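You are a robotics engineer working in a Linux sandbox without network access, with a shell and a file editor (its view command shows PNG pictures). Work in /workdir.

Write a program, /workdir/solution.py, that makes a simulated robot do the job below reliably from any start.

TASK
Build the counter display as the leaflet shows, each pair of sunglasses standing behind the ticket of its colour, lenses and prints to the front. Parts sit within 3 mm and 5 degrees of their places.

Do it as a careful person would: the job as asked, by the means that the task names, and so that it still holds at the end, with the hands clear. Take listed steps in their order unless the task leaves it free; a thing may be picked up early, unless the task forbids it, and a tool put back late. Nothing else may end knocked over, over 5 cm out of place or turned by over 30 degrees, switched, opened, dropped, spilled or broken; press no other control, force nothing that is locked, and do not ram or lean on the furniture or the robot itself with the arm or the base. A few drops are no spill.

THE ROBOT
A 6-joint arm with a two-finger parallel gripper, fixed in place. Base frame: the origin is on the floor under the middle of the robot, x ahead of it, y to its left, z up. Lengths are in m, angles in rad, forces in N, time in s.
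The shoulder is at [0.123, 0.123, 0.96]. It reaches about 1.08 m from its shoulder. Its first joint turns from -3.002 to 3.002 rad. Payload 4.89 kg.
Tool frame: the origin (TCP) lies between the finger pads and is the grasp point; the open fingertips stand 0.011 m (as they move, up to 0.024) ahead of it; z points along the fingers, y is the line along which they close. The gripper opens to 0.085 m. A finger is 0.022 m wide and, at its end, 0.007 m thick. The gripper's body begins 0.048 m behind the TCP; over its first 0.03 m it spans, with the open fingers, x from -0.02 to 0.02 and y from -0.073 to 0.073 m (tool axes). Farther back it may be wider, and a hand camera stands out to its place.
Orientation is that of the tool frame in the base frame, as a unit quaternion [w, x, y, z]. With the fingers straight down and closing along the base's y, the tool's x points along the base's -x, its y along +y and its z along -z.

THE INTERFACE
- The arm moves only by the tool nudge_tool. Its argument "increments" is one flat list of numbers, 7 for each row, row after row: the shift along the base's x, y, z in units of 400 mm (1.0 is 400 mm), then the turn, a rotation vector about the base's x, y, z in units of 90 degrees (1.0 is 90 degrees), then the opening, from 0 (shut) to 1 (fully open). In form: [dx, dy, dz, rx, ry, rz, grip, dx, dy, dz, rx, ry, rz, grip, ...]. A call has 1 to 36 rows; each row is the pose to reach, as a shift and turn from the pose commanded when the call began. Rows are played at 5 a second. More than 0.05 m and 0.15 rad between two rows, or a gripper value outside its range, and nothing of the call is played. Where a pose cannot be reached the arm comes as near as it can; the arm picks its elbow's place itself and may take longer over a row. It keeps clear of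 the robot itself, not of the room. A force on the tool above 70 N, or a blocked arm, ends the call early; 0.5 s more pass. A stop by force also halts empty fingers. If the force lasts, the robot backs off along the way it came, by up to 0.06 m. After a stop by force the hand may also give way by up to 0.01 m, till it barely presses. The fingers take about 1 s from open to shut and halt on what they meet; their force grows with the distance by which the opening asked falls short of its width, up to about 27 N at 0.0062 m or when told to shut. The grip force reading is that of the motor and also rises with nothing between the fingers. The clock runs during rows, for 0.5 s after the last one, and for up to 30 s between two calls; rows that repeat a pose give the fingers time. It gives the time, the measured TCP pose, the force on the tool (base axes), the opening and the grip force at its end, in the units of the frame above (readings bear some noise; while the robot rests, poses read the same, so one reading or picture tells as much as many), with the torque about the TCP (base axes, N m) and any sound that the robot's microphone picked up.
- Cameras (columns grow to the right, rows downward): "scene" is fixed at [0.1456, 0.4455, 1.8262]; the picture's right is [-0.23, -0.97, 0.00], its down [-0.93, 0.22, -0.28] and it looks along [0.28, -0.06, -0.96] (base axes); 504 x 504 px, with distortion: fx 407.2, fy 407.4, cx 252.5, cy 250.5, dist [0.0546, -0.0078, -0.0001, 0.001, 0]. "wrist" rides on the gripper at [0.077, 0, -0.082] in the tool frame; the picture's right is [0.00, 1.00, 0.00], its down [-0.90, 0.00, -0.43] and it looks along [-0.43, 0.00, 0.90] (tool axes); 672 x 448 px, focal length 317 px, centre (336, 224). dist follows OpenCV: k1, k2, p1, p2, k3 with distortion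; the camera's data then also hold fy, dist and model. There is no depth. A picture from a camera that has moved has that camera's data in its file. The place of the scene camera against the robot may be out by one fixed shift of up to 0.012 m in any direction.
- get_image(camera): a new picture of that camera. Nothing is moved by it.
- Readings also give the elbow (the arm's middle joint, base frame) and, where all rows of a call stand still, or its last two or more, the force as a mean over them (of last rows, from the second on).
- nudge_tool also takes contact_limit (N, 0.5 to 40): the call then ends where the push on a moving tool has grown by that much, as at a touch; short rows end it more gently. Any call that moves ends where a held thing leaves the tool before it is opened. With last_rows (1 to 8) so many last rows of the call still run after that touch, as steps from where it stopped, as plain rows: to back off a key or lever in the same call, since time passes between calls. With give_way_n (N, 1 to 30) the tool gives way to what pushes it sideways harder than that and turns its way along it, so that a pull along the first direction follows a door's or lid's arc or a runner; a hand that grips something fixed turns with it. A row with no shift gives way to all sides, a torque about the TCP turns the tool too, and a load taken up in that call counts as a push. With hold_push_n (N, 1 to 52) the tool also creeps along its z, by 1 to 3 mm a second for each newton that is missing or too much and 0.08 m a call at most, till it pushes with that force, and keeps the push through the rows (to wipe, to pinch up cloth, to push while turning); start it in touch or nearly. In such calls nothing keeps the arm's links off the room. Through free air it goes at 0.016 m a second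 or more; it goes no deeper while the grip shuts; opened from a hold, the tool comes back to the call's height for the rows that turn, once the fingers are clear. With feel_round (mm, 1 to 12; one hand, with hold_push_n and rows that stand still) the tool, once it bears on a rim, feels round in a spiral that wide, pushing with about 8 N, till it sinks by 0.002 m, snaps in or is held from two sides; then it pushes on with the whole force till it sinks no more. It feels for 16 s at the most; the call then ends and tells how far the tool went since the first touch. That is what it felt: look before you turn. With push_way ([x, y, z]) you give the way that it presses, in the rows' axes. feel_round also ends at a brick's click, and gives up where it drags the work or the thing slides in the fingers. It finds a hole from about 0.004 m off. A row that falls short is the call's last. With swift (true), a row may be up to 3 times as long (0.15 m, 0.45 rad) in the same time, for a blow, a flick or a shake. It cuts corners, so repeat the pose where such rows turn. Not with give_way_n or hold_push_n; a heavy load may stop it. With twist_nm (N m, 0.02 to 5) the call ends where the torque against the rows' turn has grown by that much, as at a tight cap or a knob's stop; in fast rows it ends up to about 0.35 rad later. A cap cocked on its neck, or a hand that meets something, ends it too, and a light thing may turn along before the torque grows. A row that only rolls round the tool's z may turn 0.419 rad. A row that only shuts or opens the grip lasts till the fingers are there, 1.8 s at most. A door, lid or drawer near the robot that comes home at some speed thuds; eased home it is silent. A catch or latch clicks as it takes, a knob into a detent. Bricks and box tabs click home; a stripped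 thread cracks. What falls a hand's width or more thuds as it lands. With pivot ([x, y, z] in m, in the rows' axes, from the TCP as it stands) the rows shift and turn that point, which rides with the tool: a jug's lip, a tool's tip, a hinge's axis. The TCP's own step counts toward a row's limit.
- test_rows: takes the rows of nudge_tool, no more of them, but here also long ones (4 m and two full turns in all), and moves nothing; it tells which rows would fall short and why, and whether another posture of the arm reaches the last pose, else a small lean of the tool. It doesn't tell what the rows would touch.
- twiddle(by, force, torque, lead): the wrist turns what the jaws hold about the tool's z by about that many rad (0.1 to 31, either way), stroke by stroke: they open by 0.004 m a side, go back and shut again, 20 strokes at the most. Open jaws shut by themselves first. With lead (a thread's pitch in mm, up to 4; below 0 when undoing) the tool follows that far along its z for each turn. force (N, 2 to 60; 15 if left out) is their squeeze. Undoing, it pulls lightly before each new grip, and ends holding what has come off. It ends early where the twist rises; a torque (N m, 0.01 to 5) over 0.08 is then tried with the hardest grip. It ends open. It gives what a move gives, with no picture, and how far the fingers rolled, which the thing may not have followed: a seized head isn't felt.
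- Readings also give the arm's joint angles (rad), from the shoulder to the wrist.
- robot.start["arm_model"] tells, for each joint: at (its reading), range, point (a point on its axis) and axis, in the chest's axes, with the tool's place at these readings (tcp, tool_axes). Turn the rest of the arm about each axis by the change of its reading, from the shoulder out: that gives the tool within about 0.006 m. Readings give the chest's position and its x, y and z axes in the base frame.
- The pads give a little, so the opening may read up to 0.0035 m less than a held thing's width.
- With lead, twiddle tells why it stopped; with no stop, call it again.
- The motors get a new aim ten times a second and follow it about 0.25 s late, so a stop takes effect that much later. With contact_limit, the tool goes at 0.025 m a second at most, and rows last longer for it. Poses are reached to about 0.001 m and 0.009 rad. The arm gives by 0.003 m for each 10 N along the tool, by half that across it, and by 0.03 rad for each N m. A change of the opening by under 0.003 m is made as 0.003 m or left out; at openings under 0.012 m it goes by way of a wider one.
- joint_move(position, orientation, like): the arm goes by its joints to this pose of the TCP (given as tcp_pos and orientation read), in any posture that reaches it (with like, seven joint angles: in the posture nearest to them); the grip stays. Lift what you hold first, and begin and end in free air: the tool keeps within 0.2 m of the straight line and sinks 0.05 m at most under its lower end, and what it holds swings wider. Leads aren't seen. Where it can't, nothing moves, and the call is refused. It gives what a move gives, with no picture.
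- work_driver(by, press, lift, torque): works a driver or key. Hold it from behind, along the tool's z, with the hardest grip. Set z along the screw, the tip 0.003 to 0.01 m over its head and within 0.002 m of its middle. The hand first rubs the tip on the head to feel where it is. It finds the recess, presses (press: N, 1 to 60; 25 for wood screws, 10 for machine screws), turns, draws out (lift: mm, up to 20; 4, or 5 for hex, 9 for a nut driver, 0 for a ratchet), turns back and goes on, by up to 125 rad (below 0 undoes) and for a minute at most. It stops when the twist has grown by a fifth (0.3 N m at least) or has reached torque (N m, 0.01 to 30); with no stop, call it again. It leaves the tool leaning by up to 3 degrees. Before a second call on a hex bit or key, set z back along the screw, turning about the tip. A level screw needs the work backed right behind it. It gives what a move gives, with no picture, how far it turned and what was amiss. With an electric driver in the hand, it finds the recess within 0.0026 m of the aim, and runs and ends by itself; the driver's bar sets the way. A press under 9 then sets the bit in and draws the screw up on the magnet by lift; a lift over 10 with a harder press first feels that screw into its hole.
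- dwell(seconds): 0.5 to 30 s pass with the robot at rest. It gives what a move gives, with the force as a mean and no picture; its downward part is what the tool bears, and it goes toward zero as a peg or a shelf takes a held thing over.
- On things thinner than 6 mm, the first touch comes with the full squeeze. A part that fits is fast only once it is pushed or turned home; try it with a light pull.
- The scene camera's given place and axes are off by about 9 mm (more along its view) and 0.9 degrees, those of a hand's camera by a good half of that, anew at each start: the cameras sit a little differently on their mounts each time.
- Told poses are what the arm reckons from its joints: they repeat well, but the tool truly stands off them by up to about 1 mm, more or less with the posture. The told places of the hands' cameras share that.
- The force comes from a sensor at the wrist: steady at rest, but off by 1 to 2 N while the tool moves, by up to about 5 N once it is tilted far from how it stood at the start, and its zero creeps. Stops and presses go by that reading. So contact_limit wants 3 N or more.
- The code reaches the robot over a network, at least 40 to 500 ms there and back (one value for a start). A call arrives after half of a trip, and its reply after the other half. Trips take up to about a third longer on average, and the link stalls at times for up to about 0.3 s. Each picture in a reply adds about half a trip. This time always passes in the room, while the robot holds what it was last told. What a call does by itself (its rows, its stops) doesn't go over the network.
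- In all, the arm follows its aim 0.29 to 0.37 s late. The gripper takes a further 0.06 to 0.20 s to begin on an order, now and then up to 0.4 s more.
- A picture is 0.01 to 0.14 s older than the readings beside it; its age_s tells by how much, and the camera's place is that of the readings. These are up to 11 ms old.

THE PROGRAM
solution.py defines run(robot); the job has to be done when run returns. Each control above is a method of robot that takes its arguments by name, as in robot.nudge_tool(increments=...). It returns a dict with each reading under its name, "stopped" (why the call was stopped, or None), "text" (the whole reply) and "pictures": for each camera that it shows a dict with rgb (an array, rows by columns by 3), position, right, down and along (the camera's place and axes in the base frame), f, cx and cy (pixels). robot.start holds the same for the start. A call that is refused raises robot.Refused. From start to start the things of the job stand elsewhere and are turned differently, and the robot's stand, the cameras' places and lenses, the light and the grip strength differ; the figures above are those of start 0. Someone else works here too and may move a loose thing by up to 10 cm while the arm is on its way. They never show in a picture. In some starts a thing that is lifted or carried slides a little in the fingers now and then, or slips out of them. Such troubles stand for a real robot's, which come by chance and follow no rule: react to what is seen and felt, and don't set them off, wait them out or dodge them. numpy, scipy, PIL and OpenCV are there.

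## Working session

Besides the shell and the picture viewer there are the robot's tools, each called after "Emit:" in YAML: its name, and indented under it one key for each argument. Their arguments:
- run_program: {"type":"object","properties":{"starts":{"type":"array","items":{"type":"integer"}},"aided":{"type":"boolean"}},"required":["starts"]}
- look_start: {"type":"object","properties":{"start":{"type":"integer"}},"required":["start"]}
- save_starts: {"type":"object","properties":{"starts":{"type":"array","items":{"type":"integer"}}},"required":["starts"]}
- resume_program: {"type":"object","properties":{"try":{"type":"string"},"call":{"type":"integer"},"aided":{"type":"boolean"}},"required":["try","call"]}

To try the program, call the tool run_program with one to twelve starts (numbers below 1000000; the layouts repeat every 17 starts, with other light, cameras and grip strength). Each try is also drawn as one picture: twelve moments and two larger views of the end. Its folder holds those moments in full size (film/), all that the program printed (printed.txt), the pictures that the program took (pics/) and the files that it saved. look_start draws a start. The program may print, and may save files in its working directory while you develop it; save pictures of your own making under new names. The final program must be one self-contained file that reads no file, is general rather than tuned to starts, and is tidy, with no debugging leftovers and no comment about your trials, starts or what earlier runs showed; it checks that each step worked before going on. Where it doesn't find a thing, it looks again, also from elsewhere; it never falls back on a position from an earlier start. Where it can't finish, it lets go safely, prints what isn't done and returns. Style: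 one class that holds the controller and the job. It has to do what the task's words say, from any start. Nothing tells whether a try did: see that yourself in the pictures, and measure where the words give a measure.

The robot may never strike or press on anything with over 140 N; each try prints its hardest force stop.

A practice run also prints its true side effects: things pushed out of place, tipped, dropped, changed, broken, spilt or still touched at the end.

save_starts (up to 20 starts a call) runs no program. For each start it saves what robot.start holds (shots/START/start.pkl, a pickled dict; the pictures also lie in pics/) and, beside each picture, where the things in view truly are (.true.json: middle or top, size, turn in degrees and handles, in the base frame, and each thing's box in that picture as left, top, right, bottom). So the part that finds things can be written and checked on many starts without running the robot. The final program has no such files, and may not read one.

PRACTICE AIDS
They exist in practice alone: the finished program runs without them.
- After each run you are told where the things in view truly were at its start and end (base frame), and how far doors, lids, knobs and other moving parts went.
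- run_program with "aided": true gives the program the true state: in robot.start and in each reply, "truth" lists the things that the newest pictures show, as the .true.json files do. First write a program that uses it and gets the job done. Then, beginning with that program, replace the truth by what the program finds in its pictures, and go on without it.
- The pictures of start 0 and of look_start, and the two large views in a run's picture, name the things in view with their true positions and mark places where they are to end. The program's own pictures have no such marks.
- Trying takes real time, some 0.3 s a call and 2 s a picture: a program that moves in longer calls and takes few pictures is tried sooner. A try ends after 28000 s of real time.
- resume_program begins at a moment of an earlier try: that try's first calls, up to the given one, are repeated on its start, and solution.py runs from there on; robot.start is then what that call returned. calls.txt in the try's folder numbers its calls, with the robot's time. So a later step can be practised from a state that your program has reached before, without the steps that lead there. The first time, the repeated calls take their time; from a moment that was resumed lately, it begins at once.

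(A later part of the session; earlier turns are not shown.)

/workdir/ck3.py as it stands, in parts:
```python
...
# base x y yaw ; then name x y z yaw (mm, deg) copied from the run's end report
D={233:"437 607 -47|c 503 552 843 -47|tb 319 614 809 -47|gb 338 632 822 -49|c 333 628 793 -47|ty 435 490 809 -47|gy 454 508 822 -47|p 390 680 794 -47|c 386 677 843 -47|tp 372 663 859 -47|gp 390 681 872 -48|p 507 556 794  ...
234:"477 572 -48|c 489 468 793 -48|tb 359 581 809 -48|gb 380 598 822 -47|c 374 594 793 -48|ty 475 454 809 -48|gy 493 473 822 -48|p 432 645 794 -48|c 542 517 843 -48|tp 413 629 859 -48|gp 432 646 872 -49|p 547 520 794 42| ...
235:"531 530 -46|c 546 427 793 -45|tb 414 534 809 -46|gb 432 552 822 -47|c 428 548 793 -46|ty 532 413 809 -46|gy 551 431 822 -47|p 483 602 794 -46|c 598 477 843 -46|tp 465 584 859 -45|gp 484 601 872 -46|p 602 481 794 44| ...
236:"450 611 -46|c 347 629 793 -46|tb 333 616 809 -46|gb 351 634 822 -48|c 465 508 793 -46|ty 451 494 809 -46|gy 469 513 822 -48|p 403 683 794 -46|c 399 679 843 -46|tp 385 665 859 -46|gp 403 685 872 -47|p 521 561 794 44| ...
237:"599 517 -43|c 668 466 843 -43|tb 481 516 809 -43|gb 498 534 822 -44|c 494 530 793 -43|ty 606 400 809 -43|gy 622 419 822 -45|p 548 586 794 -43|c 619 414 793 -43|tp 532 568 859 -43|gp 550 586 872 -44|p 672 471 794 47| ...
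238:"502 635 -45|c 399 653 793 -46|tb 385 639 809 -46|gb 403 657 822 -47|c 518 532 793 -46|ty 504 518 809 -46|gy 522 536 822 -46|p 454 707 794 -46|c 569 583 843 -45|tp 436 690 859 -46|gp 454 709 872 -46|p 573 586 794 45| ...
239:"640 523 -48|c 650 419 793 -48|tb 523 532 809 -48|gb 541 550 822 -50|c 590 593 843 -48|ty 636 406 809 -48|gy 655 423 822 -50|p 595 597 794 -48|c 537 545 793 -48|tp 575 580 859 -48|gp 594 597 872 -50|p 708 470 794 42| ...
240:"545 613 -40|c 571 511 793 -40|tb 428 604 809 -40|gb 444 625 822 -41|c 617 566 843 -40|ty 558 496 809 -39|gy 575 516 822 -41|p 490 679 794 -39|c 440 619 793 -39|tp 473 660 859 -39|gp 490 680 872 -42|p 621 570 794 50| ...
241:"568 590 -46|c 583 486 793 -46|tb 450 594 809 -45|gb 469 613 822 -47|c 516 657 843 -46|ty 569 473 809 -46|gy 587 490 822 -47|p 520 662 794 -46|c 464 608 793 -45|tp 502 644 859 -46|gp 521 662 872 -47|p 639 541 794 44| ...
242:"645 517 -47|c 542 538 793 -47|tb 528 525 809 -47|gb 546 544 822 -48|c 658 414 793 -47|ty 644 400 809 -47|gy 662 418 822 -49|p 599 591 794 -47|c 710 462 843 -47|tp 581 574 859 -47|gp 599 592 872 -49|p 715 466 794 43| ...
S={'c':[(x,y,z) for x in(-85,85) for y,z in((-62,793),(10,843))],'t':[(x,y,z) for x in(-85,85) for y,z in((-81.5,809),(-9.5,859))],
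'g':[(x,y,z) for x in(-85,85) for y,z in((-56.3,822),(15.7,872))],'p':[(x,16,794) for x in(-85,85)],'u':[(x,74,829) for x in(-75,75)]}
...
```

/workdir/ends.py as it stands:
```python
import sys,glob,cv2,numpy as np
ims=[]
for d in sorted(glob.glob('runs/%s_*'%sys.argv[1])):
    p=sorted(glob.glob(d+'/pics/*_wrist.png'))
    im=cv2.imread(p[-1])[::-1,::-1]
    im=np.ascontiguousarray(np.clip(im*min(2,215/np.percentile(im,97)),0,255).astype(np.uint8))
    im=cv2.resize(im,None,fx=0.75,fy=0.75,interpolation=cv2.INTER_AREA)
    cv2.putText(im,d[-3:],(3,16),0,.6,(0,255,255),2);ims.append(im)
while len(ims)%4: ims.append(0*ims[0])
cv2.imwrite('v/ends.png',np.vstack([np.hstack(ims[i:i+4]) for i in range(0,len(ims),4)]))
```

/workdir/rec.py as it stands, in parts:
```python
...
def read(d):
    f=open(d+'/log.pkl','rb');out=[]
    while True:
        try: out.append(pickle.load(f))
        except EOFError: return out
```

```bash
cd /workdir; python3 - <<'E'
s=open('ck.py').read()
a=s.index('D={');b=s.index("S={'c'")
new='''D={233:"437 607 -47|c 503 552 843 -47|tb 319 614 809 -47|gb 338 632 822 -49|c 333 628 793 -47|ty 435 490 809 -47|gy 454 508 822 -47|p 390 680 794 -47|c 386 677 843 -47|tp 372 663 859 -47|gp 390 681 872 -48|p 507 556 794 43|c 449 503 793 -47|tg 488 539 859 -47|gg 507 555 872 -47|u 440 713 829 133",
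234:"477 572 -48|c 489 468 793 -48|tb 359 581 809 -48|gb 380 598 822 -47|c 374 594 793 -48|ty 475 454 809 -48|gy 493 473 822 -48|p 432 645 794 -48|c 542 517 843 -48|tp 413 629 859 -48|gp 432 646 872 -49|p 547 520 794 42|c 427 642 843 -48|tg 528 504 859 -48|gg 547 521 872 -47|u 481 677 829 132",
235:"531 530 -46|c 546 427 793 -45|tb 414 534 809 -46|gb 432 552 822 -47|c 428 548 793 -46|ty 532 413 809 -46|gy 551 431 822 -47|p 483 602 794 -46|c 598 477 843 -46|tp 465 584 859 -45|gp 484 601 872 -46|p 602 481 794 44|c 479 598 843 -46|tg 583 463 859 -46|gg 602 480 872 -46|u 531 635 829 134",
236:"450 611 -46|c 347 629 793 -46|tb 333 616 809 -46|gb 351 634 822 -48|c 465 508 793 -46|ty 451 494 809 -46|gy 469 513 822 -48|p 403 683 794 -46|c 399 679 843 -46|tp 385 665 859 -46|gp 403 685 872 -47|p 521 561 794 44|c 517 558 843 -46|tg 503 544 859 -46|gg 521 562 872 -45|u 451 717 829 134",
237:"599 517 -43|c 668 466 843 -43|tb 481 516 809 -43|gb 498 534 822 -44|c 494 530 793 -43|ty 606 400 809 -43|gy 622 419 822 -45|p 548 586 794 -43|c 619 414 793 -43|tp 532 568 859 -43|gp 550 586 872 -44|p 672 471 794 47|c 545 582 843 -43|tg 654 452 858 -43|gg 671 470 872 -43|u 595 622 829 -44",
238:"502 635 -45|c 399 653 793 -46|tb 385 639 809 -46|gb 403 657 822 -47|c 518 532 793 -46|ty 504 518 809 -46|gy 522 536 822 -46|p 454 707 794 -46|c 569 583 843 -45|tp 436 690 859 -46|gp 454 709 872 -46|p 573 586 794 45|c 450 703 843 -46|tg 555 569 859 -45|gg 573 587 872 -46|u 502 741 829 134",
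239:"640 523 -48|c 650 419 793 -48|tb 523 532 809 -48|gb 541 550 822 -50|c 590 593 843 -48|ty 636 406 809 -48|gy 655 423 822 -50|p 595 597 794 -48|c 537 545 793 -48|tp 575 580 859 -48|gp 594 597 872 -50|p 708 470 794 42|c 704 467 843 -48|tg 689 454 859 -48|gg 708 470 872 -48|u 645 628 829 -48",
240:"545 613 -40|c 571 511 793 -40|tb 428 604 809 -40|gb 444 625 822 -41|c 617 566 843 -40|ty 558 496 809 -39|gy 575 516 822 -41|p 490 679 794 -39|c 440 619 793 -39|tp 473 660 859 -39|gp 490 680 872 -42|p 621 570 794 50|c 486 675 843 -39|tg 605 551 859 -40|gg 621 570 872 -39|u 535 717 829 140",
241:"568 590 -46|c 583 486 793 -46|tb 450 594 809 -45|gb 469 613 822 -47|c 516 657 843 -46|ty 569 473 809 -46|gy 587 490 822 -47|p 520 662 794 -46|c 464 608 793 -45|tp 502 644 859 -46|gp 521 662 872 -47|p 639 541 794 44|c 635 537 843 -45|tg 621 523 859 -45|gg 639 541 872 -46|u 568 695 829 134",
242:"645 517 -47|c 542 538 793 -47|tb 528 525 809 -47|gb 546 544 822 -48|c 658 414 793 -47|ty 644 400 809 -47|gy 662 418 822 -49|p 599 591 794 -47|c 710 462 843 -47|tp 581 574 859 -47|gp 599 592 872 -49|p 715 466 794 43|c 595 587 843 -47|tg 696 449 859 -46|gg 714 467 872 -47|u 648 623 829 -47"}
'''
open('ck3.py','w').write(s[:a]+new+s[b:])
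E
python3 ck3.py; python3 ends.py 089; cat runs/089_*/printed.txt | sort | uniq -c; cmp solution.py final.py; cmp solution.py runs/089_start242/solution.py; grep -n -E "^(import|from|class|def run)" solution.py; grep -n "#" solution.py | grep -v -- "-----"; grep -c -i -E "dbg|truth|pickle|trial" solution.py; cp solution.py safe_089.py
```

```text
233 worst [(1.4, 'c'), (1.3, 'gy'), (1.3, 'gb')] deg 2.2
234 worst [(2.3, 'gb'), (2.0, 'gy'), (1.9, 'tb')] deg 1.5
235 worst [(1.5, 'gp'), (1.2, 'gy'), (1.1, 'gb')] deg 1.5
236 worst [(2.1, 'gy'), (2.0, 'gp'), (1.1, 'gg')] deg 2.1
237 worst [(2.4, 'gp'), (1.6, 'gy'), (1.5, 'tp')] deg 2.0
238 worst [(2.2, 'gp'), (1.2, 'gg'), (1.2, 'c')] deg 1.6
239 worst [(1.3, 'gy'), (1.2, 'gb'), (1.0, 'ty')] deg 1.7
240 worst [(1.4, 'gy'), (1.4, 'gb'), (1.1, 'gp')] deg 2.2
241 worst [(1.9, 'gb'), (1.4, 'gp'), (0.8, 'ty')] deg 1.5
242 worst [(2.7, 'gb'), (1.6, 'gp'), (1.2, 'gg')] deg 2.0
      1 Setback in step 5: the tall post left the fingers.
      2 Setback in step 6: the cradle is no longer where it was.
      1 Setback in step 6: the cradle left the fingers.
      4 Setback in step 7: the ticket left the fingers.
      3 Setback in step 8: the pair of sunglasses does not sit right.
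11:import contextlib
12:import itertools
13:from types import SimpleNamespace
15:import cv2
16:import numpy as np
17:from scipy.optimize import least_squares, linear_sum_assignment, minimize
18:from scipy.spatial.transform import Rotation
23:class Record(SimpleNamespace):
28:class Setback(Exception):
435:class DisplayBuilder:
2137:def run(robot):
238:# The ranges of tints(), less those of the table, that each material takes.
245:# Where a part is tried, beside its measured seat; the seat is measured anew before each round.
0
```

View /workdir/v/ends.png

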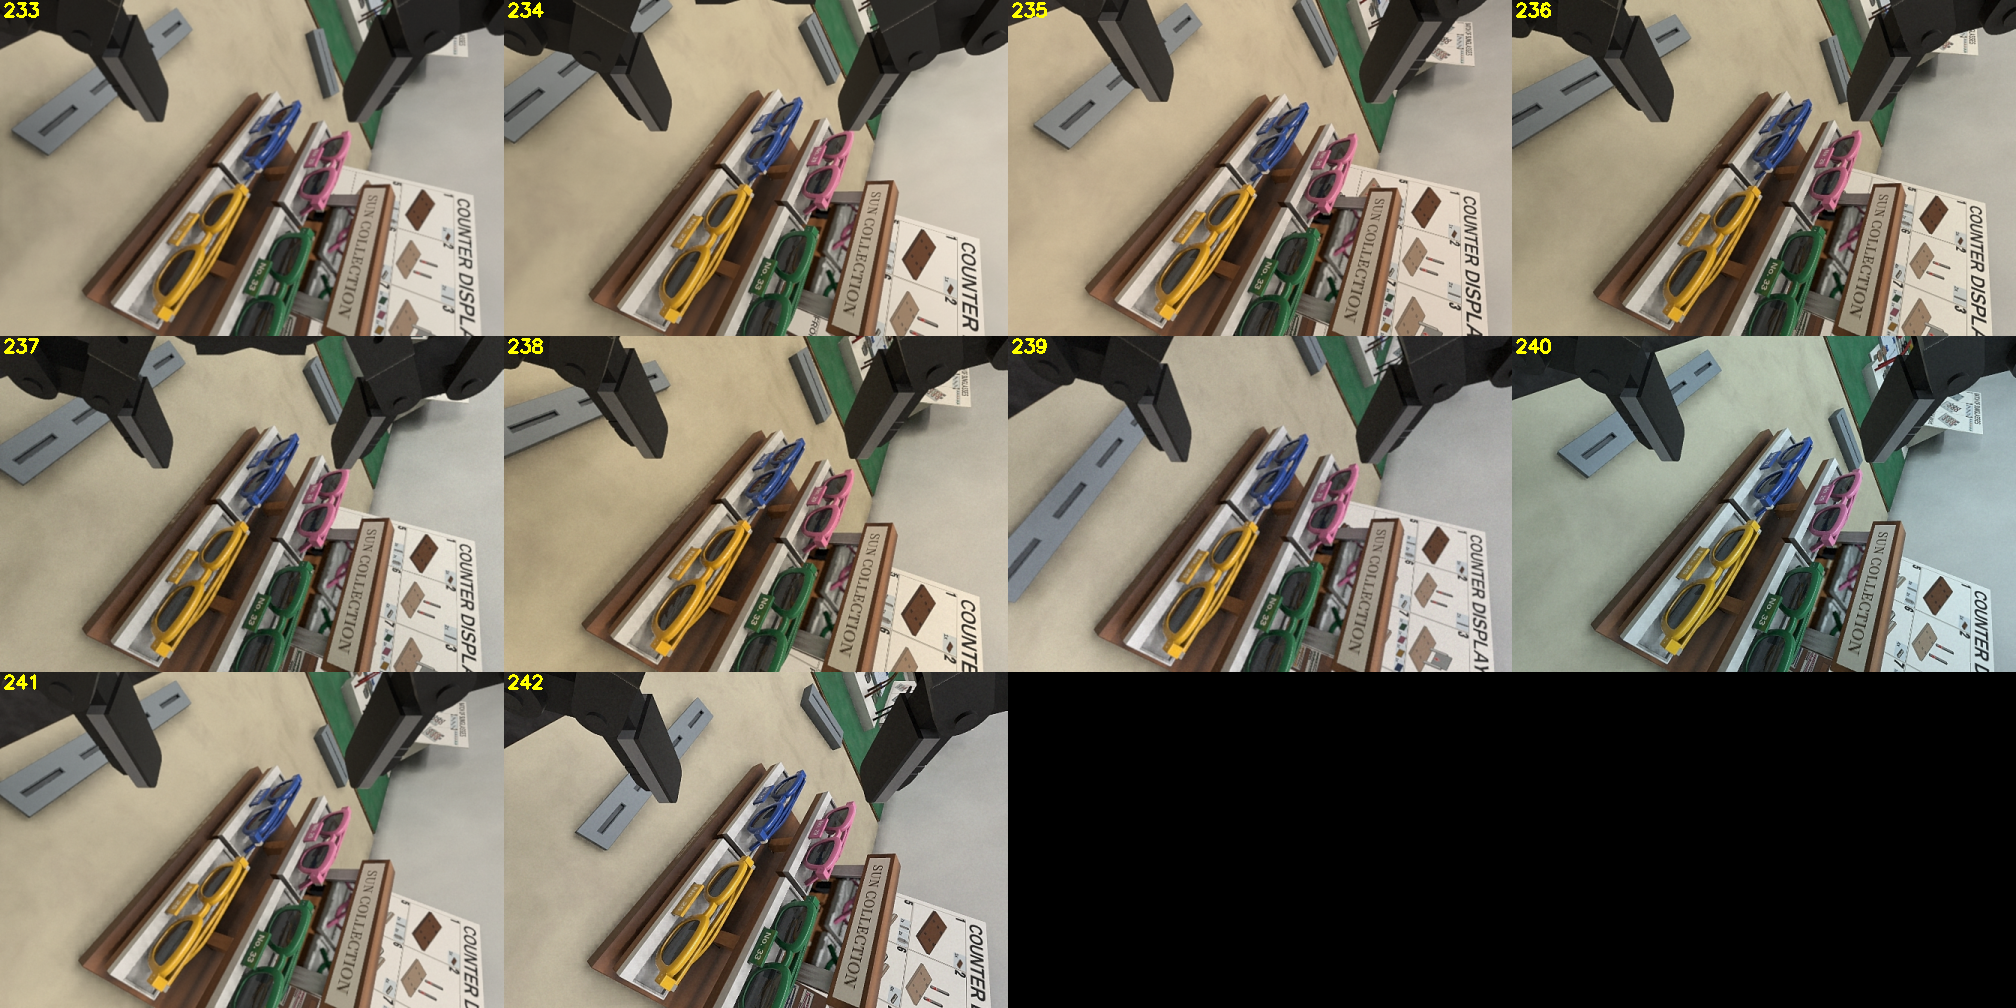

